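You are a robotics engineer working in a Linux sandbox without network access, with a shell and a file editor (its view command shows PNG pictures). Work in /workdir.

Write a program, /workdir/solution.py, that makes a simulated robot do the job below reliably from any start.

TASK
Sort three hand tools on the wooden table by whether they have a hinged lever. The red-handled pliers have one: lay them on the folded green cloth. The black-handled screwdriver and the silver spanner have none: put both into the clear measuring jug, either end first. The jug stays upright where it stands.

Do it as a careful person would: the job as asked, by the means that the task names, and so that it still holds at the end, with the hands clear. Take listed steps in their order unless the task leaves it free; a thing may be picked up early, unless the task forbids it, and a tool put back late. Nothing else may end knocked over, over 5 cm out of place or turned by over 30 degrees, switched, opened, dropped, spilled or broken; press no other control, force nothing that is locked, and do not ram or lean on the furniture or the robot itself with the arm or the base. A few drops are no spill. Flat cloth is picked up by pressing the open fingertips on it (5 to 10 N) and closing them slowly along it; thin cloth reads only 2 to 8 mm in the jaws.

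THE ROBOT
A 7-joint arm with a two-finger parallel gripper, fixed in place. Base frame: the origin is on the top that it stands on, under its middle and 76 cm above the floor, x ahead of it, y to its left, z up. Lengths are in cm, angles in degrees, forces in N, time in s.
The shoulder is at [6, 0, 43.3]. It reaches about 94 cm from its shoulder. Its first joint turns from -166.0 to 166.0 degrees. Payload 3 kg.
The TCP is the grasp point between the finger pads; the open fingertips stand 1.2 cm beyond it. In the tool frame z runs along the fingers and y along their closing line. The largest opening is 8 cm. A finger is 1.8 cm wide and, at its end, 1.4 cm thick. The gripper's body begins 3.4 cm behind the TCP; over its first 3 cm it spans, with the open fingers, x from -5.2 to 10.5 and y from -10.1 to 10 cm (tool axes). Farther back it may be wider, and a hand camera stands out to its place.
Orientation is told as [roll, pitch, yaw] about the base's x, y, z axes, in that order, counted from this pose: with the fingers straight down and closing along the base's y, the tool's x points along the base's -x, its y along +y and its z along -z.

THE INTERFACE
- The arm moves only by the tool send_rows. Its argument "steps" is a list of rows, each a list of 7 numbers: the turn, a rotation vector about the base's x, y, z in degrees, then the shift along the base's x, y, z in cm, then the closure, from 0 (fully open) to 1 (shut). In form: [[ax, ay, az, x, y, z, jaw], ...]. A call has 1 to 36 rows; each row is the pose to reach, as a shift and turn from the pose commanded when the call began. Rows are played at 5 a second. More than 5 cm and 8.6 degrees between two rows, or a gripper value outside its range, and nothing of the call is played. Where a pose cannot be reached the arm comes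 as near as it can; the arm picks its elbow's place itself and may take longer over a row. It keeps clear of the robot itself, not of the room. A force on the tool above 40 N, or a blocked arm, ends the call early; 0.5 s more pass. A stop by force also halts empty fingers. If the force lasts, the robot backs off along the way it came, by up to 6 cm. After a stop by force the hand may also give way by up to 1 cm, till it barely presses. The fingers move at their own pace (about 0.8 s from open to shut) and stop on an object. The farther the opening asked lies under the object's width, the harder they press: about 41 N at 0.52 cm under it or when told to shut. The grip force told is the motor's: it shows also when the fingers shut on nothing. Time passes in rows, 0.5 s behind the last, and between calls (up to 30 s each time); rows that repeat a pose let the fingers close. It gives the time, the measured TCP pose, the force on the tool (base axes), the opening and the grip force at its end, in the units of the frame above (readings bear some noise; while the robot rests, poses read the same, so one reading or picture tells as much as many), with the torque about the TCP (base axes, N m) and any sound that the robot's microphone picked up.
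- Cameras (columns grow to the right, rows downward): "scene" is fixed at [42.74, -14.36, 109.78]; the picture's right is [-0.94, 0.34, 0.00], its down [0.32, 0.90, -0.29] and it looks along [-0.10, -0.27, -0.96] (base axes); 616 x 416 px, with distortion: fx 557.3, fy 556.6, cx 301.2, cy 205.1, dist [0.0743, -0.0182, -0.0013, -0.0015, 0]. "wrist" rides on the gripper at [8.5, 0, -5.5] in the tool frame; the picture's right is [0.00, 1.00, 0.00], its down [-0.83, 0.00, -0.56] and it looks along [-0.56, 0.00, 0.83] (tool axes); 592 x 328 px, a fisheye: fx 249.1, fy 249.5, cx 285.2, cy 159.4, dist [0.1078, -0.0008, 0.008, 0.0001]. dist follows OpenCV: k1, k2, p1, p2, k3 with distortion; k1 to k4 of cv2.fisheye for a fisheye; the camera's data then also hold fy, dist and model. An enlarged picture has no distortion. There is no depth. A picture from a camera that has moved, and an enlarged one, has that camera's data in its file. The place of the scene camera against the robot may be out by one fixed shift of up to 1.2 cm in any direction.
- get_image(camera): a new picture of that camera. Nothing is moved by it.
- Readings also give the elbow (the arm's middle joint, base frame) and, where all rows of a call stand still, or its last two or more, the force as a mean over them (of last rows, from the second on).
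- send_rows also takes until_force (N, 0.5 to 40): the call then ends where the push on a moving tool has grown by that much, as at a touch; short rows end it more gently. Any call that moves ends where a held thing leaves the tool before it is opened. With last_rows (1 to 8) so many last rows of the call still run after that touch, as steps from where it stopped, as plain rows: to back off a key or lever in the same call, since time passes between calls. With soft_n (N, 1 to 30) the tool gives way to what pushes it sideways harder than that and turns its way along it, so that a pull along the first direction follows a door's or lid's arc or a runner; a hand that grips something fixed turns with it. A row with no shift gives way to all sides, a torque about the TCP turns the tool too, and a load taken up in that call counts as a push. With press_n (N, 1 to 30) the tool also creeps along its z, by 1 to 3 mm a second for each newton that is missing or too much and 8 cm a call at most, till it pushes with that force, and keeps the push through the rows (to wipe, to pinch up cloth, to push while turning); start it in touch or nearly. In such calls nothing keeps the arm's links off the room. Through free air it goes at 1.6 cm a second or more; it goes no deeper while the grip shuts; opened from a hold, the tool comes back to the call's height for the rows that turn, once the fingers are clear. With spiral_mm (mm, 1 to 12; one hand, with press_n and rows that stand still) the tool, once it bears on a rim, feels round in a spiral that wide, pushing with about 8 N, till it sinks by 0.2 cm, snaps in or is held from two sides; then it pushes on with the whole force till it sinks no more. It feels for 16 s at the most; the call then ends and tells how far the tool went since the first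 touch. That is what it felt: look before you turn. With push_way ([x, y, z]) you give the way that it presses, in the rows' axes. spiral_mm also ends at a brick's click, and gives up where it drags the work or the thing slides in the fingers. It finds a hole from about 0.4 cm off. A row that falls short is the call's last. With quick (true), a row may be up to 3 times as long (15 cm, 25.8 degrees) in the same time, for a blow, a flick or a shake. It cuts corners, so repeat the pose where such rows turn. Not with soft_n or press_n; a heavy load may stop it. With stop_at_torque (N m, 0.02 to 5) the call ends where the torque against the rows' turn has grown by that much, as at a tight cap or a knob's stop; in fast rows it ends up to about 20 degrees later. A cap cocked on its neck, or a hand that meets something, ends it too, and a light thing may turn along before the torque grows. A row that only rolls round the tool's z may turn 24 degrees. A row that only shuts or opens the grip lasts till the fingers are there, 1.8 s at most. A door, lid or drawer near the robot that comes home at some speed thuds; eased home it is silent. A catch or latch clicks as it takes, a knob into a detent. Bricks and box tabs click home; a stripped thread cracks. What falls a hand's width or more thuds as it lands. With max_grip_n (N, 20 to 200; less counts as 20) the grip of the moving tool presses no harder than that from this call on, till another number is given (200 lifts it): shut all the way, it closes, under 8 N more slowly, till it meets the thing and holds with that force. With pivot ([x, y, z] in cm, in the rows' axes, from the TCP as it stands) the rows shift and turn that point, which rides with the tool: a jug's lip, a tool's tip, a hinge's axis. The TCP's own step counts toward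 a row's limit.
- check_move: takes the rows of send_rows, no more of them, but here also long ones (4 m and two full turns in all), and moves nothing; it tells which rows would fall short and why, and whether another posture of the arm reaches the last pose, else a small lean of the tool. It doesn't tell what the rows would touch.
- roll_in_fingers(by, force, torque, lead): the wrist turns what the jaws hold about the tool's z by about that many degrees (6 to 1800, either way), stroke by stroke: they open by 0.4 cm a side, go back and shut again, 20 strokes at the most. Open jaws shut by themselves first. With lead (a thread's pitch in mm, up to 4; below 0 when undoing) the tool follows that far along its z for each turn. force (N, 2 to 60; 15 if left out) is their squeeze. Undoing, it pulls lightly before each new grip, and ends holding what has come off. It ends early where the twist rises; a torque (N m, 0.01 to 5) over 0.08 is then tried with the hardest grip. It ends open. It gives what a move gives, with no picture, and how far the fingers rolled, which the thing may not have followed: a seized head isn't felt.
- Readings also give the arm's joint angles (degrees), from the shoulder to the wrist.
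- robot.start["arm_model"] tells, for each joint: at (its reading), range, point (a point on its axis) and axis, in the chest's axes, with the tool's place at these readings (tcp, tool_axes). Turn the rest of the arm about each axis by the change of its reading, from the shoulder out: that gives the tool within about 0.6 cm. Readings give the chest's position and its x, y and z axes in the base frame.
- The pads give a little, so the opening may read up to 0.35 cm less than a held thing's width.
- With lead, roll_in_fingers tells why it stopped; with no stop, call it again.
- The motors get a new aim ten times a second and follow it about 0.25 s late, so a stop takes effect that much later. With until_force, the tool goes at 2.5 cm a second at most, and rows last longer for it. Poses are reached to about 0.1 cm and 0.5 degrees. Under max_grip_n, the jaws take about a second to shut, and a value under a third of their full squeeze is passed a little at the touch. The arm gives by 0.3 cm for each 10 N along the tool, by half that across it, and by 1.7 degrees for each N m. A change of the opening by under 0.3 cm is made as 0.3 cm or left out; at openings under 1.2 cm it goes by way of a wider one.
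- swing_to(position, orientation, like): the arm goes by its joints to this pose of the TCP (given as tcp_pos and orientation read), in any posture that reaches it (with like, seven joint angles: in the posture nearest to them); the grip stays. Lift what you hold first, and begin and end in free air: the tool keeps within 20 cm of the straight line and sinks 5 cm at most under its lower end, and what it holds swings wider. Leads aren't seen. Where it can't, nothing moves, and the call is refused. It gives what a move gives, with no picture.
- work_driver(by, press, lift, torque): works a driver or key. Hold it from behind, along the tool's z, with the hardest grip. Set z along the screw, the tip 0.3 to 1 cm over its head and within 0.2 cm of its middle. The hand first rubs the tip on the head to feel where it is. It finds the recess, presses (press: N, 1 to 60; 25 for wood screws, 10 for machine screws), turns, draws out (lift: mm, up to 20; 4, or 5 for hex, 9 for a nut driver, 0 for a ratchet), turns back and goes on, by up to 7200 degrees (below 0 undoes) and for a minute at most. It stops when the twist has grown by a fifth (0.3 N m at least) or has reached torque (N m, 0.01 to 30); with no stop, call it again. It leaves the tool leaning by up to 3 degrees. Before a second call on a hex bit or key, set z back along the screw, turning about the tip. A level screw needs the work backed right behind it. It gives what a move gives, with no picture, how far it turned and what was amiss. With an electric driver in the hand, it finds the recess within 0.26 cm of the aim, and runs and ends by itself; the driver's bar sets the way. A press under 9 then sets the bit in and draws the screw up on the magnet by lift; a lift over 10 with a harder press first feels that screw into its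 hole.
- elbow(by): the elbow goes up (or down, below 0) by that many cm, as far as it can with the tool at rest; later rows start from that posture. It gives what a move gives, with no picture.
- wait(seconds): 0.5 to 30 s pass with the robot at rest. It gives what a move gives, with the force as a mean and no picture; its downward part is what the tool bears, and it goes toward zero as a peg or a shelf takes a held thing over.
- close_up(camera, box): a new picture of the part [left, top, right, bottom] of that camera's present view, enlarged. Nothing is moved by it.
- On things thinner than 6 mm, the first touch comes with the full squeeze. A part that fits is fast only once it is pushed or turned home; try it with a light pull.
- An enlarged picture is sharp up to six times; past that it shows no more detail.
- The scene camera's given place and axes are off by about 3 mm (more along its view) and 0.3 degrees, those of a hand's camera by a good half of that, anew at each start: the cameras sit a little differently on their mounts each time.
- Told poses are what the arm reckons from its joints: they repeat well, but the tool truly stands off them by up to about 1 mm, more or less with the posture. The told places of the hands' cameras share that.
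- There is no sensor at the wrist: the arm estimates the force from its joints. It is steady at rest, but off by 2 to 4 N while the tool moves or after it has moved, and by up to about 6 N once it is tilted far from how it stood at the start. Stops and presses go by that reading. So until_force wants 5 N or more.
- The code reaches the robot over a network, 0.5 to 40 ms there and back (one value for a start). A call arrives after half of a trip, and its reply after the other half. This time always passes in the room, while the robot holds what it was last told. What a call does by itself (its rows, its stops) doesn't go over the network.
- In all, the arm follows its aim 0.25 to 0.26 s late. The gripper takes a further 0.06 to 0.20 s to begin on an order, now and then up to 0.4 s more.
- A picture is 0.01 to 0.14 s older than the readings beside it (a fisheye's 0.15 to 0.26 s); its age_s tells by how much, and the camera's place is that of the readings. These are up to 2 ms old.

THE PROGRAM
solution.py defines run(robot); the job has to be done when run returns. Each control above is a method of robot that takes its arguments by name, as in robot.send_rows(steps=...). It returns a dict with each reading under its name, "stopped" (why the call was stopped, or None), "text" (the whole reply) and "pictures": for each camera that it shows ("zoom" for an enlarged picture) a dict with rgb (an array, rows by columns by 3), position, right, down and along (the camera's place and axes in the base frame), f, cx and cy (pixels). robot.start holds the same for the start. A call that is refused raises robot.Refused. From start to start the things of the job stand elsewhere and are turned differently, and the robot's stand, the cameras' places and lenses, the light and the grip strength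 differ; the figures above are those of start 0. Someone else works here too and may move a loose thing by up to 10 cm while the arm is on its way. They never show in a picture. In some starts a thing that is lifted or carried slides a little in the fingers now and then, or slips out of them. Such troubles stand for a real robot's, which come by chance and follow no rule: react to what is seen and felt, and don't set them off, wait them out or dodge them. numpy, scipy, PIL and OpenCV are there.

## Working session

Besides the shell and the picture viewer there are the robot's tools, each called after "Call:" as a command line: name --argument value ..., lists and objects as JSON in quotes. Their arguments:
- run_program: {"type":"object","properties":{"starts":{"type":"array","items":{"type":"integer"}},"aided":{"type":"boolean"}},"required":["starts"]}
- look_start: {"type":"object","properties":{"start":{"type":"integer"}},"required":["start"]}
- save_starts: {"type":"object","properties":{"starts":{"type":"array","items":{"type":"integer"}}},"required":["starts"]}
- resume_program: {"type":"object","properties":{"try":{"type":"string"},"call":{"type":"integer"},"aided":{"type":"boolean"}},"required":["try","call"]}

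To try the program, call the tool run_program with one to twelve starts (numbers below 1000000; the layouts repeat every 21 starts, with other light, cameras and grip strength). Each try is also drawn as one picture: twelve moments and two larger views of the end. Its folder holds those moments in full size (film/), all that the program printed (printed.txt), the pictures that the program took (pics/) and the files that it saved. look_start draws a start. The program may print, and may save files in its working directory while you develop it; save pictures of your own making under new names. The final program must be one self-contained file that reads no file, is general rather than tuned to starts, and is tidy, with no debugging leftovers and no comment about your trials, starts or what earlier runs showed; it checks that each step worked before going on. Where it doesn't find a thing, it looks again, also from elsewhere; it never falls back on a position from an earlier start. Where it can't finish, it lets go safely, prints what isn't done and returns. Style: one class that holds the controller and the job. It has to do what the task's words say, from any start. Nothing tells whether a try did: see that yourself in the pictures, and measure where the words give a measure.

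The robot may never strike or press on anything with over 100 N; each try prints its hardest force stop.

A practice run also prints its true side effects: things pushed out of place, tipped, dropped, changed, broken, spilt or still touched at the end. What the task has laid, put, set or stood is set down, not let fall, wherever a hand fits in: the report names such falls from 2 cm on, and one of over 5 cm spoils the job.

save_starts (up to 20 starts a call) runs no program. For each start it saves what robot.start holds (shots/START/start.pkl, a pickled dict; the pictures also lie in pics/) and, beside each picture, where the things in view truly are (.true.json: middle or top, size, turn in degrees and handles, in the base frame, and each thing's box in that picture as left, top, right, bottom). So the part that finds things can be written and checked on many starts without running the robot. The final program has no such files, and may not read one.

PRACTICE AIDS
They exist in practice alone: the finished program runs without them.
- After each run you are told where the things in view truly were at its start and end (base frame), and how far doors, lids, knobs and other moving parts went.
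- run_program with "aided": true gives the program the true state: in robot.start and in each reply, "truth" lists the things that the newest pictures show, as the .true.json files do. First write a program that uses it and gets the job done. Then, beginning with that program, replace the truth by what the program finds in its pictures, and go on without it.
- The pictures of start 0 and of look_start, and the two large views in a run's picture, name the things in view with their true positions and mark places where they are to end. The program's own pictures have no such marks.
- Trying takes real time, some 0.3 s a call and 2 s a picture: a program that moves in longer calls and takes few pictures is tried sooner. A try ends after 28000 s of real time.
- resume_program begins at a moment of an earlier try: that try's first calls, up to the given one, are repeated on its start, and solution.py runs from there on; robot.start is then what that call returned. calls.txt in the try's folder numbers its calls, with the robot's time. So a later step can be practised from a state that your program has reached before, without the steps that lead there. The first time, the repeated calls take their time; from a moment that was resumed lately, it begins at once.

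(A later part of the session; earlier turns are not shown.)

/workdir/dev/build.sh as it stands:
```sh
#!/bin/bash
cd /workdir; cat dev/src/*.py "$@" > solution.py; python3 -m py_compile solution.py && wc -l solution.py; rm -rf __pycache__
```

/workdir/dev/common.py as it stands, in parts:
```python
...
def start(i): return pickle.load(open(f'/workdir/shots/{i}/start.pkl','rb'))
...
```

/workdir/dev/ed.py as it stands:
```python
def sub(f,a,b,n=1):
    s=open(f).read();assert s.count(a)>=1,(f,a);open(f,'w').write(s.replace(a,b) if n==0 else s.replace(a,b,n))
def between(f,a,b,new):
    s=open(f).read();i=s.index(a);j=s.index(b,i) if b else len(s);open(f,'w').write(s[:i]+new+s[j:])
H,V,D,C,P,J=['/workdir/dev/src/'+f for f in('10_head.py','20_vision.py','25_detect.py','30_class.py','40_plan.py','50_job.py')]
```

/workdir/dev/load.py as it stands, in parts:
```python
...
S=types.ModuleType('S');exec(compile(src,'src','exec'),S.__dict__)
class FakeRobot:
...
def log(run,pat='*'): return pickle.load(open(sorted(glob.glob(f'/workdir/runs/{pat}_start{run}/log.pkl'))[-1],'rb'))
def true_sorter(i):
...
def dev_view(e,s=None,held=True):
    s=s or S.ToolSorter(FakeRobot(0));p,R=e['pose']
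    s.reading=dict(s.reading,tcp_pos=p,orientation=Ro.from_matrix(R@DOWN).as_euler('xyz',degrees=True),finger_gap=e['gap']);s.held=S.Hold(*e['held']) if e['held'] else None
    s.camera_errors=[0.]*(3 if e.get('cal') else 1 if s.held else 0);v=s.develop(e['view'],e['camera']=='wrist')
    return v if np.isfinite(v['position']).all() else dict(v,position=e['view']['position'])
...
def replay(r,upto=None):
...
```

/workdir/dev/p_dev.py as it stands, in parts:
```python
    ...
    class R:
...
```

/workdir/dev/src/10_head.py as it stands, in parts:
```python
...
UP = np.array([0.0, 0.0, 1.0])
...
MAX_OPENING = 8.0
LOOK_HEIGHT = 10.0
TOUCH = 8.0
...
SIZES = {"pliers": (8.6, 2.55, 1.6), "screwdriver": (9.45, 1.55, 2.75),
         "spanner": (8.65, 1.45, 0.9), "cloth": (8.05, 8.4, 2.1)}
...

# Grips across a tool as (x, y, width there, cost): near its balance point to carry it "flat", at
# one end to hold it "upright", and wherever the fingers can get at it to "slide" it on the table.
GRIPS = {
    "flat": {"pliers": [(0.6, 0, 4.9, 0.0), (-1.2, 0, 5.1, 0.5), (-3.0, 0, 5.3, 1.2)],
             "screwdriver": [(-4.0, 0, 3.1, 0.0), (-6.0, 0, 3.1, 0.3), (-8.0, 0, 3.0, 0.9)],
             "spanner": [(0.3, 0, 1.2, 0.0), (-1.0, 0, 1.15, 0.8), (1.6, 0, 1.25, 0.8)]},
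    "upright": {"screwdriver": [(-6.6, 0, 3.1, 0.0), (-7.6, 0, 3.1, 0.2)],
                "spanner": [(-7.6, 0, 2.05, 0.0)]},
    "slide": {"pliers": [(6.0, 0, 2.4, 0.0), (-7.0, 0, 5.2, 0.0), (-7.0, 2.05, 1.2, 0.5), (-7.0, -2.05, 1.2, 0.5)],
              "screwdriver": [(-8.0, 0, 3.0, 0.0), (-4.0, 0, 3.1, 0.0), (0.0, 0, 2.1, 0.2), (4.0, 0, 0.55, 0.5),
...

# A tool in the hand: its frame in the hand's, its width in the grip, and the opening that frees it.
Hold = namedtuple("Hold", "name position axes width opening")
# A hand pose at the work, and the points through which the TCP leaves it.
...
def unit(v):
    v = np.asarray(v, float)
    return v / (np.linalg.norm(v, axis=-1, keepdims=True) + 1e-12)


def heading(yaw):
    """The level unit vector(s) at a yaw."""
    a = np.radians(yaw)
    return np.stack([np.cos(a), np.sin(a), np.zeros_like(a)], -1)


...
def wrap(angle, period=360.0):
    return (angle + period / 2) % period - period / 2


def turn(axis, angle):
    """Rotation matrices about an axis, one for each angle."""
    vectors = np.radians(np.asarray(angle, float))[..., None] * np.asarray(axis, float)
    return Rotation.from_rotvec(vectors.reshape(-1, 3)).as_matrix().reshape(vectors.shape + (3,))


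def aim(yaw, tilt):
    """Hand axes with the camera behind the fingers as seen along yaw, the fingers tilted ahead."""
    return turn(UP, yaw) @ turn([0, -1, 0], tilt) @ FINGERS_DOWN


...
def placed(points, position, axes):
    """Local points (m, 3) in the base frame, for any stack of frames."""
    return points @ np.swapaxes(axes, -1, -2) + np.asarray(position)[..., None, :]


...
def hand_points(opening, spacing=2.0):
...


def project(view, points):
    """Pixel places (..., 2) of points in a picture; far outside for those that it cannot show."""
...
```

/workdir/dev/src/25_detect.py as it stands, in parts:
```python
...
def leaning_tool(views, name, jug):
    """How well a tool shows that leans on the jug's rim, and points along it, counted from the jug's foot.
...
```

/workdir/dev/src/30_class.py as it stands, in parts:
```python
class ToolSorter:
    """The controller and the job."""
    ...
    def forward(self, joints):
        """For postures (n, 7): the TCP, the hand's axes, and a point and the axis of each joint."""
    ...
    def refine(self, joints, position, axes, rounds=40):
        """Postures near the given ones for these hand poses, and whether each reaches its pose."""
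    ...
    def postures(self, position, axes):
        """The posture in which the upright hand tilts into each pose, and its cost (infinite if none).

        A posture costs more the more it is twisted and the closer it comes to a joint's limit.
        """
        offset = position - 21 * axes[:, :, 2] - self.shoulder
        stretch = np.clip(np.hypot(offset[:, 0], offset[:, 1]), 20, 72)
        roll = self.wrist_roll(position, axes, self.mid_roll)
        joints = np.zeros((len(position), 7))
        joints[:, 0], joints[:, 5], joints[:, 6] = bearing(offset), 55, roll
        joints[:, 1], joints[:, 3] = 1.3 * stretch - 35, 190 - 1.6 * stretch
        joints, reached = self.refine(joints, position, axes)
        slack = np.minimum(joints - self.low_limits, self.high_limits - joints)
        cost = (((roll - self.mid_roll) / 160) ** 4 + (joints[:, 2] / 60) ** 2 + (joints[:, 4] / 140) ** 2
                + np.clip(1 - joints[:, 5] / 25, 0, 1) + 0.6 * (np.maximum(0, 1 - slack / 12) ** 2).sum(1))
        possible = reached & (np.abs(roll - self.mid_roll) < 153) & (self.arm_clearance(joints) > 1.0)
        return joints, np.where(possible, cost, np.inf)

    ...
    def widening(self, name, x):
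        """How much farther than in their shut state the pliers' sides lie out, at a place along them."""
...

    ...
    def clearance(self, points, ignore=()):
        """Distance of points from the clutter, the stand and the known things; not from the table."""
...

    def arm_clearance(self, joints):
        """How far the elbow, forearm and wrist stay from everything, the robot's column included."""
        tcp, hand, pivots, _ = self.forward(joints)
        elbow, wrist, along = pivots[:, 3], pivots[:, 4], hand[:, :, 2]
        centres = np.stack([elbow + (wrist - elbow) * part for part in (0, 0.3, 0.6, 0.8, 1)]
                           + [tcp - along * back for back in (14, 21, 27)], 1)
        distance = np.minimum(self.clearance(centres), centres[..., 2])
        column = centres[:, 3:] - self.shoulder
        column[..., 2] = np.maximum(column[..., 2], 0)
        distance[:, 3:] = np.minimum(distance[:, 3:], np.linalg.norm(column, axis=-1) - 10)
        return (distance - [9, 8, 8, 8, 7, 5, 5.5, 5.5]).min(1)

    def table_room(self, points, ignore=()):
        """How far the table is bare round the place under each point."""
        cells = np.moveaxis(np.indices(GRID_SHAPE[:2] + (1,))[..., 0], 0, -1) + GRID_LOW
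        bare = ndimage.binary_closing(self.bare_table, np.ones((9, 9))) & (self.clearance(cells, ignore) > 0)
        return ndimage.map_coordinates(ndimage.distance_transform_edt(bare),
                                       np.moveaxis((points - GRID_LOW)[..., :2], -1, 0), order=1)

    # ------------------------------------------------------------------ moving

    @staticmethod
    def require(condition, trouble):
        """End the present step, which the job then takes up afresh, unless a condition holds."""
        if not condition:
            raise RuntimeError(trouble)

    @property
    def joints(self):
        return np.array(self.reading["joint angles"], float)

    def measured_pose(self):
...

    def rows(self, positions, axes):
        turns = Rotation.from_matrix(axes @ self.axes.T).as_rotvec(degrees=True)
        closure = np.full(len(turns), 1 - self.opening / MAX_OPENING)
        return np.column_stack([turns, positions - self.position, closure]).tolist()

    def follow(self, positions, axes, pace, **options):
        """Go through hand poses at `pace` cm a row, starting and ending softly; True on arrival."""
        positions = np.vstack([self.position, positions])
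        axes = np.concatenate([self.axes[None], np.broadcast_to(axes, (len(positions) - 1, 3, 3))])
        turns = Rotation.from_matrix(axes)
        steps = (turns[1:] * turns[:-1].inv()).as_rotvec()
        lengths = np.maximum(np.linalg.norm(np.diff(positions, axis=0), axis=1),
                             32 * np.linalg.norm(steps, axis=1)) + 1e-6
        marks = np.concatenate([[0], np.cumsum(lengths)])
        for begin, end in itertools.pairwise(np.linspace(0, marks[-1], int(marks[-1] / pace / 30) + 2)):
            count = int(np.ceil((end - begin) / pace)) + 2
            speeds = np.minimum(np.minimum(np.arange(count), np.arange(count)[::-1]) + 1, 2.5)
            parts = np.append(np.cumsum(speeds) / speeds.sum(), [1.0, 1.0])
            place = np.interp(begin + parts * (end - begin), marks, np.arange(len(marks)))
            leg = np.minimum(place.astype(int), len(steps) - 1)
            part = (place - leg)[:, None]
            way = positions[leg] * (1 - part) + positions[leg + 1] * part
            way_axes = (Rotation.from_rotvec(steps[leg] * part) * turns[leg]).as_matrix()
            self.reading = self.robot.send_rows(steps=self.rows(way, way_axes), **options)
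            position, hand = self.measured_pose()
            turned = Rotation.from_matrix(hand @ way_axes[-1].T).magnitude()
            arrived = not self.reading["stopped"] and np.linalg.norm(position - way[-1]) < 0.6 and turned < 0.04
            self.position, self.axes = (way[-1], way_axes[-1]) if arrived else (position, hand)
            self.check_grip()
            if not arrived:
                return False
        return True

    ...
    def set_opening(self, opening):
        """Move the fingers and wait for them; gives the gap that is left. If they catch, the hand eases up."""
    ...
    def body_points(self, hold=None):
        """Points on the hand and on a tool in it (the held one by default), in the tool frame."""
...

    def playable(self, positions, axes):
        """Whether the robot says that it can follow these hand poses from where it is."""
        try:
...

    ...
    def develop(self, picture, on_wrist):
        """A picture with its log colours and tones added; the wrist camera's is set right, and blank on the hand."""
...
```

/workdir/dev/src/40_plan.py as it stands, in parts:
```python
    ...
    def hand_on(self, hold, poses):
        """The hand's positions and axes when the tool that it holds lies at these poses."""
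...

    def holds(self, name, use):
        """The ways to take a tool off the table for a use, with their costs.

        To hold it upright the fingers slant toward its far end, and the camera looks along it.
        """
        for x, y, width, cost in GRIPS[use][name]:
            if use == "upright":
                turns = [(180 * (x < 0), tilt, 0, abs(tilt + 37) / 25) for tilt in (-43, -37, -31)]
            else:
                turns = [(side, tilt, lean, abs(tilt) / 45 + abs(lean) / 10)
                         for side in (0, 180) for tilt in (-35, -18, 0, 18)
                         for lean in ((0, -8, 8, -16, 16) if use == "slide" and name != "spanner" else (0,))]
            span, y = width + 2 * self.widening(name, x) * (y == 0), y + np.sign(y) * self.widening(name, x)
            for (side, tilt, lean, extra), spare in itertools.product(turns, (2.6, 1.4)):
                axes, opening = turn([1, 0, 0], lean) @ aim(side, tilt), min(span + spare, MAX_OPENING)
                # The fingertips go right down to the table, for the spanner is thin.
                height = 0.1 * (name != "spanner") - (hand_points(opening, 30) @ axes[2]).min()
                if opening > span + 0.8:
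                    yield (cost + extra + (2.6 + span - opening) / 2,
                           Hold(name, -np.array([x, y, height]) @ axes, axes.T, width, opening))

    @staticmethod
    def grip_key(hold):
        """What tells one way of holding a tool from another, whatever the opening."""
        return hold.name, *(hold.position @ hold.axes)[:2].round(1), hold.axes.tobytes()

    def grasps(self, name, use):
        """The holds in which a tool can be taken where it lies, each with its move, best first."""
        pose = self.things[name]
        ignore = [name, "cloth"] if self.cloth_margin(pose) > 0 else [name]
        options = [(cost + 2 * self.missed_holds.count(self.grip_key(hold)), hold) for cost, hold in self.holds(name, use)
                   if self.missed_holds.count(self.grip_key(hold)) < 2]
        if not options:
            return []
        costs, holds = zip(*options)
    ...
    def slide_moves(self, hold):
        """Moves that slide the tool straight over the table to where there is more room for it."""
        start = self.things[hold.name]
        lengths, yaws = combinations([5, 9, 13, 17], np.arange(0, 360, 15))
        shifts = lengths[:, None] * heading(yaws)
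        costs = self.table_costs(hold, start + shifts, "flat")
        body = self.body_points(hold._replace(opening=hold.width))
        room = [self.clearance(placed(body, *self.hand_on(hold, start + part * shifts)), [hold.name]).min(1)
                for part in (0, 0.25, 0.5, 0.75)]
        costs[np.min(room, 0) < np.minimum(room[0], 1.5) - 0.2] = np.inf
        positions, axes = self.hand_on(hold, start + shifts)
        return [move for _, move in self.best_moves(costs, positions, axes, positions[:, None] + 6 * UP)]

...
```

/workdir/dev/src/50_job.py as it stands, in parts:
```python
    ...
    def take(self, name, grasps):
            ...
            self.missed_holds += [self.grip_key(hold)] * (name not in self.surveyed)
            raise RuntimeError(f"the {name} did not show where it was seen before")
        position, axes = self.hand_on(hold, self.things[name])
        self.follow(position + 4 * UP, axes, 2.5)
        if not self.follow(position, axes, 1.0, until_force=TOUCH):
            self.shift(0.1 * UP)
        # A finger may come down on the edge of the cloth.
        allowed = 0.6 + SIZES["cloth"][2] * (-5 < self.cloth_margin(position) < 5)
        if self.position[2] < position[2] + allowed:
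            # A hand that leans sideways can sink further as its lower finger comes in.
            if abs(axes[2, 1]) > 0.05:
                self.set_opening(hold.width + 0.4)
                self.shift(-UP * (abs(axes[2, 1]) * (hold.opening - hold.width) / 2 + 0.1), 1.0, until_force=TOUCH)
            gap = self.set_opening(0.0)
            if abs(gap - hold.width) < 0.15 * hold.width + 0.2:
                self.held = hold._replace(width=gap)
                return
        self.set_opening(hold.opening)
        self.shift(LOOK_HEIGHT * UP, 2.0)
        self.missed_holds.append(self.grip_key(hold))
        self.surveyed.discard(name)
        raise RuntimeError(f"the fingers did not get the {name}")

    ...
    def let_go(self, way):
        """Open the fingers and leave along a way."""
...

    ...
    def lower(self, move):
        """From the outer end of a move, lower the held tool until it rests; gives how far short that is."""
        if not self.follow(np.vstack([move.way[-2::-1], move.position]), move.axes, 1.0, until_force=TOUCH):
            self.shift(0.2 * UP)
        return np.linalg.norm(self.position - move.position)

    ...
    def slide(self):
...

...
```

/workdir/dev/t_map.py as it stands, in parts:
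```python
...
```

View /workdir/dev/v.png

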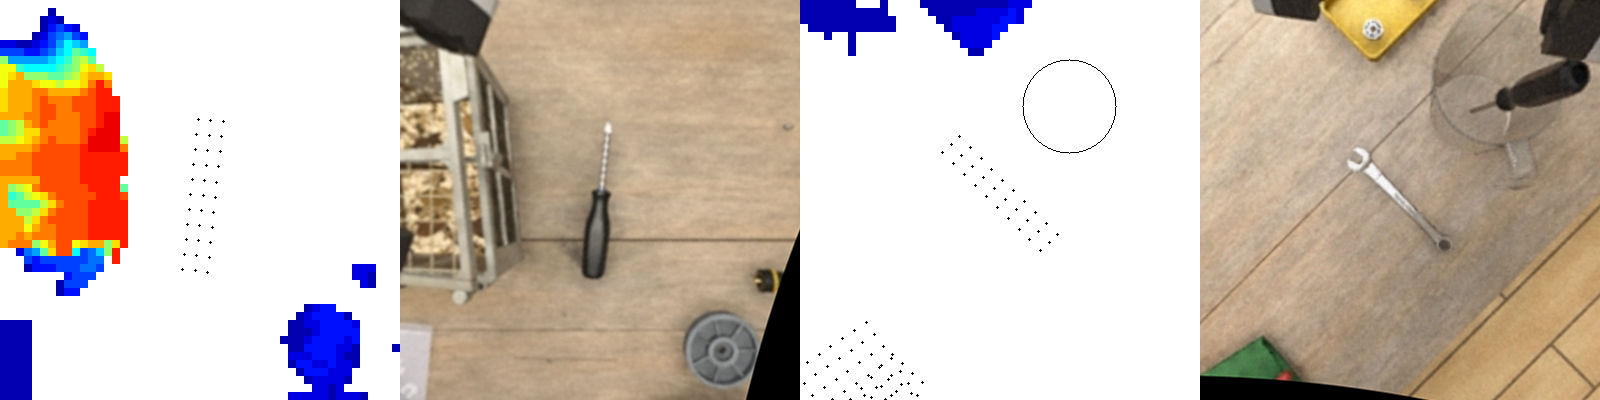

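```bash
cd /workdir/dev
cat > /tmp/e.py <<'EOF'
import sys;sys.path.insert(0,'/workdir/dev')
from ed import *
sub(H,'''[(6.0, 0, 2.4, 0.0), (-7.0, 0, 5.2, 0.0), (-7.0, 2.05, 1.2, 0.5), (-7.0, -2.05, 1.2, 0.5)]''','''[(6.0, 0, 2.4, 0.0), (-7.0, 0, 5.2, 0.0)]''')
import re
s=open(H).read();i=s.index('GRIPS = {');j=s.index('GOALS =')
s=s[:i]+re.sub(r'\((-?[\d.]+), 0, ',r'(\1, ',s[i:j])+'''# Where there is no room to grip a tool, the fingertips rake it sideways: (x, y of the side that they
# push on, opening). The pliers can also be hooked between their handles.
RAKES = {"pliers": [(-0.5, 2.45, 2.0), (-6.5, -1.5, 0.0)], "screwdriver": [(-3.0, 1.55, 3.0)],
         "spanner": [(0.0, 0.7, 5.0)]}
'''+s[j:]
open(H,'w').write(s.replace('(x, y, width there, cost)','(x, width there, cost)'))
between(P,'    def holds(','    @staticmethod\n    def grip_key','''    def holds(self, name, use):
        """The ways to take hold of a tool on the table for a use, with their costs.

        To hold it upright the fingers slant toward its far end, and the camera looks along it.
        """
        for x, width, cost in GRIPS[use][name]:
            if use == "upright":
                turns = [(180 * (x < 0), tilt, abs(tilt + 37) / 25) for tilt in (-43, -37, -31)]
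            else:
                turns = [(side, tilt, abs(tilt) / 45) for side in (0, 180) for tilt in (-35, -18, 0, 18)]
            span = width + 2 * self.widening(name, x)
            for (side, tilt, extra), spare in itertools.product(turns, (2.6, 1.4)):
                axes, opening = aim(side, tilt), min(span + spare, MAX_OPENING)
                # For the spanner's thin ring the fingertips go right down to the table.
                height = 0.1 * (name != "spanner" or use != "upright") - (hand_points(opening, 30) @ axes[2]).min()
                if opening > span + 0.8:
                    yield (cost + extra + (2.6 + span - opening) / 2,
                           Hold(name, -np.array([x, 0, height]) @ axes, axes.T, width, opening))
        if use == "slide":
            yield from self.rakes(name)

    def rakes(self, name):
        """Holds with both fingertips on one side of a tool, with their costs."""
        for (x, face, opening), side, yaw, tilt in itertools.product(RAKES[name], (1, -1), (90, -90),
                                                                     (-28, -20, 0, 20, 28)):
            axes = aim(yaw, tilt)
            points = hand_points(opening, 0.4) @ axes.T
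            height = 0.1 - points[:, 2].min()
            fingers = points[(points[:, 2] + height < SIZES[name][2]) & (np.abs(points[:, 1]) < 3)]
            y = side * (face + np.sign(face) * self.widening(name, x) + 0.45 - (side * fingers[:, 1]).min())
            yield (1.0 + abs(tilt) / 45 + (face < 0),
                   Hold(name, -np.array([x, y, height]) @ axes, axes.T, opening, opening, -side * np.eye(3)[1]))

''')
sub(H,'''# A tool in the hand: its frame in the hand's, its width in the grip, and the opening that frees it.
Hold = namedtuple("Hold", "name position axes width opening")''','''# A tool in the hand: its frame in the hand's, its width in the grip, the opening that frees it and,
# if it is only raked, the one way in its own frame that it can be pushed.
Hold = namedtuple("Hold", "name position axes width opening push", defaults=[None])''')
sub(P,'''        body = self.body_points(hold._replace(opening=hold.width))
''','''        if hold.push is not None:
            costs[heading(yaws - start[2]) @ hold.push < 0.9] = np.inf
        body = self.body_points(hold._replace(opening=hold.width))
''')
between(J,'''        if self.position[2] < position[2] + allowed:''','''            if abs(gap - hold.width)''','''        if self.reading["tcp_pos"][2] < position[2] + allowed:
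            gap = self.set_opening(0.0 if hold.push is None else hold.opening)
''')
sub(J,'''            if abs(gap - hold.width) < 0.15 * hold.width + 0.2:''','''            if abs(gap - hold.width) < 0.15 * hold.width + 0.25:''')
sub(J,'return np.linalg.norm(self.position - move.position)','return np.linalg.norm(self.measured_pose()[0] - move.position)')
sub(C,'''            arrived = not self.reading["stopped"] and np.linalg.norm(position - way[-1]) < 0.6 and turned < 0.04
            self.position, self.axes = (way[-1], way_axes[-1]) if arrived else (position, hand)
''','''            arrived = not self.reading["stopped"] and np.linalg.norm(position - way[-1]) < 0.6 and turned < 0.04
            self.position, self.axes = (position, hand) if self.reading["stopped"] else (way[-1], way_axes[-1])
''')
sub(C,'''        closure = np.full(''','''        for k in range(1, len(turns)):
            # Past half a turn the vector goes on growing; flipped, it would mean the long way round.
            if np.linalg.norm(turns[k] - turns[k - 1]) > 180:
                turns[k] -= 360 * unit(turns[k])
        closure = np.full(''')
between(C,'    def arm_clearance(','    def table_room(','''    def arm_clearance(self, joints):
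        """How far the elbow, forearm and wrist stay from everything, the robot's column included."""
        tcp, hand, pivots, directions = self.forward(joints)
        elbow, wrist, along = pivots[:, 3], pivots[:, 4], hand[:, :, 2]
        # Near the wrist the forearm bulges out along the sixth joint's axis.
        centres = np.stack([elbow + (wrist - elbow) * part + aside * directions[:, 5] for part, aside
                            in ((0, 0), (0.3, 0), (0.55, 6), (0.8, 0), (0.8, 8), (1, 0), (1, 7.5))]
                           + [tcp - along * back for back in (14, 21, 27)], 1)
        distance = np.minimum(self.clearance(centres), centres[..., 2])
        column = centres[:, 3:] - self.shoulder
        column[..., 2] = np.maximum(column[..., 2], 0)
        distance[:, 3:] = np.minimum(distance[:, 3:], np.linalg.norm(column, axis=-1) - 10)
        return (distance - [11, 9, 7.5, 7, 7, 7, 7, 5, 5.5, 5.5]).min(1)

''')
EOF
python3 /tmp/e.py; sed -n '/^GRIPS/,/^GOALS/p' src/10_head.py; python3 t_map.py 023_start23:screwdriver 023_start14:spanner 023_start41:pliers:68; cat t_plan.py
```

```text
GRIPS = {
    "flat": {"pliers": [(0.6, 4.9, 0.0), (-1.2, 5.1, 0.5), (-3.0, 5.3, 1.2)],
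             "screwdriver": [(-4.0, 3.1, 0.0), (-6.0, 3.1, 0.3), (-8.0, 3.0, 0.9)],
             "spanner": [(0.3, 1.2, 0.0), (-1.0, 1.15, 0.8), (1.6, 1.25, 0.8)]},
    "upright": {"screwdriver": [(-6.6, 3.1, 0.0), (-7.6, 3.1, 0.2)],
                "spanner": [(-7.6, 2.05, 0.0)]},
    "slide": {"pliers": [(6.0, 2.4, 0.0), (-7.0, 5.2, 0.0)],
              "screwdriver": [(-8.0, 3.0, 0.0), (-4.0, 3.1, 0.0), (0.0, 2.1, 0.2), (4.0, 0.55, 0.5),
                              (7.5, 0.55, 0.7)],
              "spanner": [(-7.6, 2.05, 0.0), (-4.0, 1.15, 0.0), (4.0, 1.4, 0.0), (7.2, 2.9, 0.2)]}}
# Where there is no room to grip a tool, the fingertips rake it sideways: (x, y of the side that they
# push on, opening). The pliers can also be hooked between their handles.
RAKES = {"pliers": [(-0.5, 2.45, 2.0), (-6.5, -1.5, 0.0)], "screwdriver": [(-3.0, 1.55, 3.0)],
         "spanner": [(0.0, 0.7, 5.0)]}
GOALS = {"pliers": "cloth", "spanner": "jug", "screwdriver": "jug"}
023_start23 screwdriver upright 0 0 []
023_start23 screwdriver flat 0 0 []
023_start23 screwdriver slide 0 0 []
023_start14 spanner upright 0 0 []
023_start14 spanner flat 0 0 []
023_start14 spanner slide 7 3 (np.float64(2.6), (np.float64(0.0), np.float64(1.9)), array([ 0. , -0.3, -0.9]))
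023_start41 pliers flat 0 0 []
023_start41 pliers flat 0 0 []
023_start41 pliers slide 8 2 (np.float64(3.4), (np.float64(6.5), np.float64(0.1)), array([ 0. ,  0.5, -0.9]))
from load import *
import time,warnings;warnings.simplefilter('ignore')
np.set_printoptions(precision=0,suppress=True,linewidth=200)
def tl(a): return round(float(np.degrees(np.arctan2(-a[2,0],-a[2,2]))))
for i in (map(int,sys.argv[1:]) if sys.argv[1:] else range(21)):
    s=true_sorter(i);out=f'{i:2d} '
    for n in S.TOOLS:
        t=time.time()
        for k,(use,f) in enumerate([('flat' if n=='pliers' else 'upright',s.final_moves),('flat',s.table_moves),('slide',s.slide_moves)]):
            G=s.plan(n,use,f)
            if G:
                h,m=G[0];e=f(h)[0];out+=f'| {n[:3]} {["direct","REGRASP","SLIDE"][k]} g{(-h.position@h.axes).round(1)} t{tl(m.axes)} l{np.degrees(np.arcsin(m.axes[2,1])):.0f} c{m.cost:.1f} > c{e.cost:.1f} '+(f'{e.position-m.position}' if k else '');break
        else: out+=f'| {n[:3]} NONE '
        out+=f'{time.time()-t:.0f}s '
        s.things.pop(n)
    print(out,flush=True)
```

```bash
cd /workdir/dev; cat > t_why.py <<'EOF'
from load import *
import warnings;warnings.simplefilter('ignore')
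np.set_printoptions(suppress=True,precision=1,linewidth=200)
r,n,use=sys.argv[1].split(':')[:3];s,L=replay(r,*map(int,sys.argv[1].split(':')[3:]));pose=s.things[n]
for cost,h in (s.rakes(n) if use=='rake' else s.holds(n,use)):
    p,a=s.hand_on(h,pose);pts=S.placed(S.hand_points(h.opening),p+S.LOOK_HEIGHT*S.UP*np.array([[0],[.5],[1]]),a)
    room=s.clearance(pts,[n])-np.clip(.3+.1*pts[...,2],.3,1.2);k=np.unravel_index(room.argmin(),room.shape)
    q,c=s.postures(p[None],a[None]);ok=s.refine(q,p[None],a[None],0)[1]
    print(-h.position@h.axes,h.axes[2],'cam',h.axes[0],'room %.1f'%room.min(),S.hand_points(h.opening)[k[1]],'reach',ok[0],'arm %.1f'%s.arm_clearance(q)[0],q[0].round(),c)
EOF
python3 t_why.py 023_start23:screwdriver:rake | awk '$3>0'
```

```text
[-3.   3.4  1.6] [-0.  -0.5 -0.9] cam [-0.  -0.9  0.5] room -1.7 [ -2.1  -0.9 -10.5] reach True arm -5.5 [ 49.  72. -10.  72. -35.  23. -96.] [inf]
[-3.   3.3  1.5] [-0.  -0.3 -0.9] cam [-0.  -0.9  0.3] room -1.7 [ -5.2  -1.7 -11. ] reach True arm -4.7 [  45.   73.   -5.   69.  -23.   27. -110.] [inf]
[-3.   3.1  1.3] [ 0.  0. -1.] cam [-0. -1.  0.] room -0.5 [ -5.2   1.7 -11. ] reach True arm -2.4 [  41.   80.    0.   51.   -0.   49. -133.] [inf]
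[-3.   3.5  1.5] [ 0.   0.3 -0.9] cam [-0.  -0.9 -0.3] room 0.9 [-5.2  1.7 -4.6] reach False arm 0.7 [  27.   91.   32.   33.  -22.   72. -134.] [inf]
[-3.   3.7  1.6] [ 0.   0.5 -0.9] cam [-0.  -0.9 -0.5] room 1.6 [-5.2  1.7 -4.6] reach False arm 1.5 [  25.   91.   33.   33.  -17.   75. -136.] [inf]
[-3.   3.7  1.6] [-0.   0.5 -0.9] cam [-0.   0.9  0.5] room -1.7 [ 9.6 -1.5 -4.8] reach False arm 1.5 [ 25.  91.  33.  33. -17.  75.  44.] [inf]
[-3.   3.5  1.5] [-0.   0.3 -0.9] cam [-0.   0.9  0.3] room -1.7 [ 9.6 -1.5 -8.4] reach False arm 0.7 [ 27.  91.  32.  33. -22.  72.  46.] [inf]
[-3.   3.1  1.3] [ 0.  0. -1.] cam [-0.  1.  0.] room -1.7 [ 7.5 -1.5 -8.4] reach True arm -2.4 [41. 80.  0. 51. -0. 49. 47.] [inf]
[-3.   3.3  1.5] [ 0.  -0.3 -0.9] cam [-0.   0.9 -0.3] room -1.7 [  3.9  -0.6 -10. ] reach True arm -4.7 [ 45.  73.  -5.  69. -23.  27.  70.] [inf]
[-3.   3.4  1.6] [ 0.  -0.5 -0.9] cam [-0.   0.9 -0.5] room -1.7 [  2.1  -0.9 -10.5] reach True arm -5.5 [ 49.  72. -10.  72. -35.  23.  84.] [inf]
[-3.  -3.7  1.6] [-0.  -0.5 -0.9] cam [-0.  -0.9  0.5] room -1.1 [ -4.5   2.7 -18. ] reach True arm -5.8 [  41.   83.   -5.   50.  -31.   31. -108.] [inf]
[-3.  -3.5  1.5] [-0.  -0.3 -0.9] cam [-0.  -0.9  0.3] room 0.7 [ -4.5   4.5 -18. ] reach True arm -6.5 [  40.   86.   -2.   43.  -20.   38. -120.] [inf]
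[-3.  -3.1  1.3] [ 0.  0. -1.] cam [-0. -1.  0.] room 5.6 [ -5.2   1.7 -11. ] reach False arm -2.4 [  46.   91.  -25.   33.   30.   57. -144.] [inf]
[-3.  -3.3  1.5] [ 0.   0.3 -0.9] cam [-0.  -0.9 -0.3] room 4.4 [11.   1.5 -6.2] reach False arm 1.4 [  23.   91.   34.   33.  -25.   68. -136.] [inf]
[-3.  -3.4  1.6] [ 0.   0.5 -0.9] cam [-0.  -0.9 -0.5] room 3.6 [11.   1.5 -7.8] reach False arm 2.8 [  22.   91.   36.   33.  -21.   71. -138.] [inf]
[-3.  -3.4  1.6] [-0.   0.5 -0.9] cam [-0.   0.9  0.5] room 4.3 [11.  -1.5 -6.2] reach False arm 2.8 [ 22.  91.  36.  33. -21.  71.  42.] [inf]
[-3.  -3.3  1.5] [-0.   0.3 -0.9] cam [-0.   0.9  0.3] room 2.8 [11.  -1.5 -6.2] reach False arm 1.4 [ 23.  91.  34.  33. -25.  68.  44.] [inf]
[-3.  -3.1  1.3] [ 0.  0. -1.] cam [-0.  1.  0.] room -0.2 [11.  -1.5 -7.8] reach False arm -2.4 [ 46.  91. -26.  33.  30.  57.  36.] [inf]
[-3.  -3.5  1.5] [ 0.  -0.3 -0.9] cam [-0.   0.9 -0.3] room -1.7 [  8.5  -1.8 -15.5] reach True arm -6.5 [ 40.  86.  -2.  43. -20.  38.  60.] [inf]
[-3.  -3.7  1.6] [ 0.  -0.5 -0.9] cam [-0.   0.9 -0.5] room -1.7 [  6.8  -3.6 -15.5] reach True arm -5.9 [ 41.  83.  -5.  50. -31.  31.  72.] [inf]
```

```bash
cd /workdir/dev; python3 t_why.py 023_start23:screwdriver:upright | awk 'NR%2==0'; python3 t_why.py 023_start23:screwdriver:slide | head -16| awk 'NR%2==0'; python3 t_plan.py 2 4 15 | tr '|' '\n' | grep scr; python3 - <<'EOF'
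from load import *
for i in(2,4,15):
    s=true_sorter(i);print(i,s.things['screwdriver'],[ (t['name'],t['centre'],t['size'],t.get('yaw'),t['foot_top_z']) for k,t in s.seen.items() if 'basket' in k[0]])
EOF
```

```text
[-6.6  0.   1.6] [ 0.7 -0.  -0.7] cam [ 0.7 -0.   0.7] room -1.7 [  2.1 -10.2  -3.4] reach True arm 1.9 [25. 73. 14. 72. 66. 25. 64.] [inf]
[-6.6 -0.   1.6] [ 0.6 -0.  -0.8] cam [ 0.8 -0.   0.6] room -1.7 [  0.7 -10.2  -3.4] reach True arm 0.5 [27. 72. 12. 72. 55. 23. 75.] [inf]
[-6.6  0.   1.6] [ 0.5 -0.  -0.9] cam [ 0.9 -0.   0.5] room -1.7 [  0.7 -10.2  -3.4] reach True arm -0.7 [30. 72.  8. 72. 45. 23. 87.] [inf]
[-7.6  0.   1.6] [ 0.7 -0.  -0.7] cam [ 0.7 -0.   0.7] room -1.4 [  2.1 -10.2  -3.4] reach True arm 2.7 [24. 72. 14. 74. 66. 24. 62.] [inf]
[-7.6  0.   1.6] [ 0.6 -0.  -0.8] cam [ 0.8 -0.   0.6] room -1.6 [  2.1 -10.2  -3.4] reach True arm 1.0 [26. 71. 12. 74. 56. 22. 74.] [inf]
[-7.6  0.   1.6] [ 0.5 -0.  -0.9] cam [ 0.9 -0.   0.5] room -1.7 [  2.1 -10.2  -3.4] reach True arm -0.3 [29. 71.  9. 74. 46. 22. 85.] [inf]
[-8.   0.   1.6] [-0.6  0.  -0.8] cam [-0.8  0.   0.6] room -1.7 [ -0.7  10.2 -10.5] reach False arm -3.7 [ 53.  91. -32.  33.  11.  79. -43.] [inf]
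[-8.   0.   1.5] [-0.3  0.  -1. ] cam [-1.   0.   0.3] room -1.7 [ -2.1  10.2 -10.5] reach False arm -2.7 [ 43.  88. -10.  33.  -2.  71. -42.] [inf]
[-8.   0.   1.3] [ 0.  0. -1.] cam [-1.  0.  0.] room -1.7 [ -2.1  10.2 -10.5] reach True arm -2.3 [ 36.  75.   0.  59.  -0.  45. -48.] [inf]
[-8.   0.   1.5] [ 0.3  0.  -1. ] cam [-1.   0.  -0.3] room -1.7 [-2.1 10.2 -3.4] reach True arm -1.8 [ 32.  71.   5.  73.  21.  27. -69.] [inf]
[-8.   0.   1.6] [ 0.6 -0.  -0.8] cam [ 0.8 -0.   0.6] room -1.5 [  2.1 -10.2  -3.4] reach True arm 0.7 [26. 71. 12. 75. 53. 22. 77.] [inf]
[-8.   0.   1.5] [ 0.3 -0.  -1. ] cam [ 1.  -0.   0.3] room -1.7 [  2.1 -10.2  -3.4] reach True arm -1.7 [ 35.  71.   1.  72.  28.  28. 107.] [inf]
[-8.   0.   1.3] [ 0.  0. -1.] cam [ 1. -0.  0.] room -1.7 [  2.1 -10.2 -10.5] reach True arm -2.5 [ 64.  89. -52.  56.  65.  60. 111.] [inf]
[-8.   0.   1.5] [-0.3  0.  -1. ] cam [ 1.  -0.  -0.3] room -1.7 [ -2.1 -10.2 -10.5] reach False arm -2.6 [ 68.  91. -59.  57.  60.  67. 111.] [inf]
 scr REGRASP g[-4.  0.  1.] t0 l0 c0.2 > c1.1 [ -8. -20.   0.]1s 
 scr REGRASP g[-4.  0.  1.] t0 l0 c0.0 > c0.8 [-17.  -8.   0.]2s 
 scr SLIDE g[ 8. -0.  2.] t18 l0 c1.1 > c9.7 [  4. -16.   0.]1s 
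2 [66.7 51.7 84. ] []
4 [ 81.9 -13.5  35. ] []
15 [ 20.4  82.5 -56. ] []
```

```bash
cd /workdir/dev; cat > /tmp/e.py <<'EOF'
import sys;sys.path.insert(0,'/workdir/dev')
from ed import *
between(P,'''            else:
                turns = [(side, tilt, abs(tilt) / 45)''','''                # For the spanner's''','''            elif use == "flat":
                turns = [(side, tilt, abs(tilt) / 45) for side in (0, 180) for tilt in (-35, -18, 0, 18)]
            else:
                turns = [(side + skew, tilt, abs(tilt) / 45 + abs(skew) / 25)
                         for side in (0, 180) for skew in (0, -20, 20) for tilt in (-47, -35, -18, 0, 18, 30)]
            for (yaw, tilt, extra), spare in itertools.product(turns, (2.6, 1.4)):
                span = width + 2 * self.widening(name, x) + abs(wrap(yaw, 180)) / 25
                axes, opening = aim(yaw, tilt), min(span + spare, MAX_OPENING)
''')
sub(C,'''        possible = reached & (np.abs(roll - self.mid_roll) < 153) & (self.arm_clearance(joints) > 1.0)
''','''        within_roll = np.minimum(np.abs(roll - self.mid_roll), np.abs(joints[:, 6] - self.mid_roll) + 12) < 153
        possible = reached & within_roll & (self.arm_clearance(joints) > 1.0)
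''')
EOF
python3 /tmp/e.py; python3 t_why.py 023_start23:screwdriver:slide | grep -v "inf" | awk 'NR%2==0' | grep -v "room -"; python3 t_map.py 023_start23:screwdriver 023_start14:spanner 021_start15:screwdriver:42| grep slide
```

```text
[-8.   0.   1.6] [ 0.5  0.2 -0.9] cam [-0.8 -0.3 -0.5] room 0.7 [-2.1 10.2 -3.4] reach True arm 1.7 [  29.   73.    6.   67.   40.   38. -106.] [0.1]
[-8.  -0.   1.6] [ 0.7  0.3 -0.7] cam [0.6 0.2 0.7] room 1.9 [  2.1 -10.2  -3.4] reach True arm 6.1 [25. 76.  7. 64. 60. 47. 57.] [1.1]
[-8.  -0.   1.6] [ 0.5  0.2 -0.8] cam [0.8 0.3 0.6] room 0.4 [  8.5  -9.  -11. ] reach True arm 3.0 [27. 73.  6. 67. 46. 40. 68.] [1.1]
023_start23 screwdriver slide 6 4 (np.float64(2.0), (np.float64(8.0), np.float64(-0.0)), array([ 0.5,  0.2, -0.9]))
023_start14 spanner slide 35 6 (np.float64(1.9), (np.float64(-7.2), np.float64(-0.0)), array([-0.5, -0.2, -0.8]))
021_start15 screwdriver slide 26 20 (np.float64(1.1), (np.float64(-7.5), np.float64(0.0)), array([-0.3,  0. , -1. ]))
```

```bash
cd /workdir/dev; cat > /tmp/e.py <<'EOF'
import sys;sys.path.insert(0,'/workdir/dev')
from ed import *
between(J,'    def slide(self','    # ------------------------------------------------------------------ the job','''    def slide(self):
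        """Slide the tool over the table and leave it there, however it may shift in the fingers."""
        moves = self.slide_moves(self.held)[:8]
        move = next((move for move in moves if self.playable(move.position[None], move.axes[None])), None)
        hold, self.held = self.held, None
        if move:
            self.follow(move.position, move.axes, 1.0, until_force=2 * TOUCH)
        self.held = hold
        self.let_go(self.position + LOOK_HEIGHT * UP)

''')
EOF
python3 /tmp/e.py; cat > t_lean2.py <<'EOF'
from load import *
import warnings,os;warnings.simplefilter('ignore')
out={}
for d in sorted(sum((glob.glob(f'/workdir/runs/{a}*') for a in sys.argv[1:]),[])):
  r=os.path.basename(d);L=pickle.load(open(d+'/log.pkl','rb'))
  for i,e in enumerate(L):
    if i>=2 and all('stereo_pictures' in x['stack'] for x in L[i-1:i+1]) and 'jug' in e['things'] and 'jug' in L[i-2]['T']:
        v=L[i-2]['view'];p,R=L[i-2]['pose'];c=v['position']+48*R@(S.turn([0,-1,0],26.)@S.UP);j=e['things']['jug']
        if np.linalg.norm(c[:2]-j[:2])>5: continue
        s=S.ToolSorter(FakeRobot(0));vs=[dev_view(x,s) for x in L[i-2:i+1]];T={}
        for x in L[:i+1]: T.update(x['T'])
        k=tuple(T.get(n,{}).get('centre',[0,0,0])[2]>5 for n in('spanner','screwdriver'))
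        out.setdefault(k,[]).append(tuple(round(float(S.leaning_tool(vs,n,j)[0]),2) for n in('spanner','screwdriver')))
for k,v in out.items(): print(k,sorted(a for a,b in v),sorted(b for a,b in v))
EOF
python3 t_lean2.py 021 023; python3 t_plan.py | cut -c1-230
```

```text
(False, False) [0.04, 0.05, 0.07, 0.07, 0.07, 0.07, 0.07, 0.07, 0.08, 0.08, 0.08, 0.09, 0.13] [0.0, 0.0, 0.0, 0.0, 0.0, 0.0, 0.0, 0.0, 0.0, 0.0, 0.0, 0.01, 0.01]
(True, False) [0.19, 0.2, 0.21, 0.24, 0.28, 0.31, 0.33, 0.46] [0.0, 0.0, 0.0, 0.01, 0.01, 0.01, 0.04, 0.04]
(True, True) [0.19, 0.27, 0.3, 0.31, 0.34, 0.37] [0.79, 0.86, 0.94, 0.94, 0.98, 0.98]
(False, True) [0.1, 0.1, 0.12, 0.23] [0.85, 0.9, 0.92, 0.98]
 0 | pli direct g[-1.  0.  2.] t-35 l0 c1.3 > c0.7 2s | spa direct g[-8.  0.  2.] t-31 l0 c4.1 > c0.8 0s | scr direct g[-7.  0.  2.] t-31 l0 c1.1 > c1.0 0s 
 1 | pli direct g[1. 0. 2.] t-35 l0 c1.2 > c0.4 1s | spa REGRASP g[ 0. -0.  2.] t-18 l0 c0.5 > c0.9 [1. 9. 0.]2s | scr direct g[-8.  0.  2.] t-37 l0 c0.3 > c0.7 1s 
 2 | pli direct g[ 1. -0.  2.] t-18 l0 c0.7 > c1.1 1s | spa REGRASP g[0. 0. 2.] t-18 l0 c0.4 > c1.0 [ 4. 19.  0.]2s | scr direct g[-8.  0.  2.] t-37 l0 c2.0 > c0.6 1s 
 3 | pli direct g[ 1. -0.  2.] t-18 l0 c1.2 > c0.0 1s | spa REGRASP g[ 0. -0.  2.] t-35 l0 c1.5 > c0.8 [-5.  0.  0.]1s | scr direct g[-8.  0.  2.] t-37 l0 c0.9 > c0.6 1s 
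 4 | pli direct g[1. 0. 2.] t-35 l0 c1.1 > c0.1 1s | spa direct g[-8.  0.  2.] t-37 l0 c0.1 > c1.1 1s | scr direct g[-8.  0.  2.] t-37 l0 c2.1 > c1.0 1s 
 5 | pli direct g[-1.  0.  2.] t-35 l0 c2.7 > c0.0 1s | spa REGRASP g[0. 0. 1.] t0 l0 c0.0 > c0.8 [-14.  10.  -0.]1s | scr direct g[-8.  0.  2.] t-37 l0 c0.3 > c0.8 1s 
 6 | pli direct g[ 1. -0.  2.] t-35 l0 c0.8 > c1.6 2s | spa direct g[-8.  0.  2.] t-37 l0 c0.3 > c0.9 0s | scr REGRASP g[-4.  0.  1.] t0 l0 c0.0 > c0.3 [-9. -0.  0.]1s 
 7 | pli SLIDE g[6. 0. 1.] t0 l0 c0.0 > c0.8 [4. 2. 0.]2s | spa direct g[-8.  0.  2.] t-37 l0 c0.7 > c1.0 0s | scr direct g[-7.  0.  2.] t-31 l0 c1.3 > c1.6 0s 
 8 | pli direct g[1. 0. 2.] t-35 l0 c0.8 > c0.4 2s | spa direct g[-8.  0.  2.] t-37 l0 c0.7 > c0.8 0s | scr REGRASP g[-4.  0.  1.] t0 l0 c0.0 > c0.4 [-6. -7.  0.]2s 
 9 | pli direct g[ 1. -0.  2.] t-18 l0 c0.4 > c1.4 2s | spa direct g[-8.  0.  2.] t-31 l0 c1.9 > c2.1 0s | scr direct g[-8.  0.  2.] t-43 l0 c1.4 > c1.5 1s 
10 | pli direct g[ 1. -0.  2.] t-35 l0 c0.9 > c1.0 2s | spa REGRASP g[0. 0. 1.] t0 l0 c0.0 > c0.5 [ -2. -11.   0.]1s | scr direct g[-8.  0.  2.] t-37 l0 c0.3 > c1.3 1s 
11 | pli direct g[ 1. -0.  2.] t-18 l0 c0.8 > c1.3 3s | spa REGRASP g[0. 0. 1.] t0 l0 c0.0 > c0.5 [-7.  7.  0.]1s | scr SLIDE g[8. 0. 1.] t0 l0 c0.7 > c1.7 [ -9. -15.   0.]3s 
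12 | pli direct g[ 1. -0.  2.] t-35 l0 c1.6 > c0.1 2s | spa REGRASP g[ 0. -0.  2.] t-18 l0 c0.6 > c0.2 [-3. -4.  0.]2s | scr direct g[-8.  0.  2.] t-31 l0 c2.1 > c0.7 1s 
13 | pli direct g[ 1. -0.  2.] t-35 l0 c0.9 > c0.1 1s | spa direct g[-8.  0.  2.] t-37 l0 c2.6 > c0.8 0s | scr direct g[-8.  0.  2.] t-37 l0 c3.2 > c0.6 1s 
14 | pli direct g[ 1. -0.  2.] t-18 l0 c1.4 > c1.3 2s | spa SLIDE g[4. 0. 2.] t-47 l0 c2.3 > c1.1 [-4. -4.  0.]2s | scr direct g[-7.  0.  2.] t-31 l0 c1.4 > c1.1 0s 
15 | pli direct g[1. 0. 2.] t-35 l0 c0.8 > c1.5 2s | spa direct g[-8.  0.  2.] t-31 l0 c1.8 > c0.9 0s | scr SLIDE g[ 8. -0.  2.] t18 l0 c1.1 > c9.7 [  4. -16.   0.]3s 
16 | pli direct g[-1.  0.  2.] t18 l0 c1.4 > c1.3 6s | spa SLIDE g[ 7. -0.  2.] t18 l0 c0.6 > c3.9 [-9.  9.  0.]3s | scr direct g[-8.  0.  2.] t-37 l0 c0.4 > c0.6 1s 
17 | pli direct g[1. 0. 2.] t-35 l0 c1.1 > c0.5 1s | spa REGRASP g[ 0. -0.  2.] t-18 l0 c0.4 > c0.3 [-12.   0.   0.]1s | scr REGRASP g[-4.  0.  1.] t0 l0 c0.0 > c0.2 [-2. -0. -0.]2s 
18 | pli direct g[ 1. -0.  2.] t-18 l0 c0.7 > c0.4 1s | spa direct g[-8.  0.  2.] t-31 l0 c0.4 > c0.9 0s | scr direct g[-8.  0.  2.] t-37 l0 c1.4 > c0.6 1s 
19 | pli direct g[ 1. -0.  2.] t-35 l0 c0.8 > c0.0 1s | spa direct g[-8.  0.  2.] t-37 l0 c1.1 > c0.8 1s | scr direct g[-7. -0.  2.] t-37 l0 c0.1 > c1.0 1s 
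20 | pli SLIDE g[-6. -0.  2.] t28 l0 c3.3 > c2.3 [-16.   4.   0.]2s | spa REGRASP g[0. 0. 1.] t0 l0 c0.4 > c0.7 [ -0. -18.   0.]1s | scr direct g[-8.  0.  2.] t-43 l0 c2.4 > c0.6 0s 
```

```bash
cd /workdir/dev; cat > /tmp/t.py <<'EOF'
import sys;sys.path.insert(0,'/workdir/dev')
from load import *
import warnings,time;warnings.simplefilter('ignore')
o=pickle.load(open('/workdir/runs/020_start0/z.pkl','rb'));s=S.ToolSorter(FakeRobot(0));j=np.array([52.9,-57.3,0])
for k in(0,1):
    vs=[s.develop(x[k],False) for x in o];t=time.time();sc,sp=S.leaning_tool(vs,'spanner',j);print(k,sc,time.time()-t)
    for v in vs:
        p=S.project(v,sp[-1]+j);r=int(2.6*v['f']/33);m=np.zeros(v['rgb'].shape[:2],np.uint8);cv2.circle(m,(int(p[0]),int(p[1])),r,1,-1);v['tone'][m>0]=0
    print('  without',S.leaning_tool(vs,'spanner',j)[0])
EOF
python3 /tmp/t.py
```

```text
0 0.40743953 0.02118062973022461
  without 0.37669528
1 0.65716624 0.37091612815856934
  without 0.44756657
```

```bash
cd /workdir; dev/build.sh dev/p_dev.py
```

```text
1640 solution.py
```

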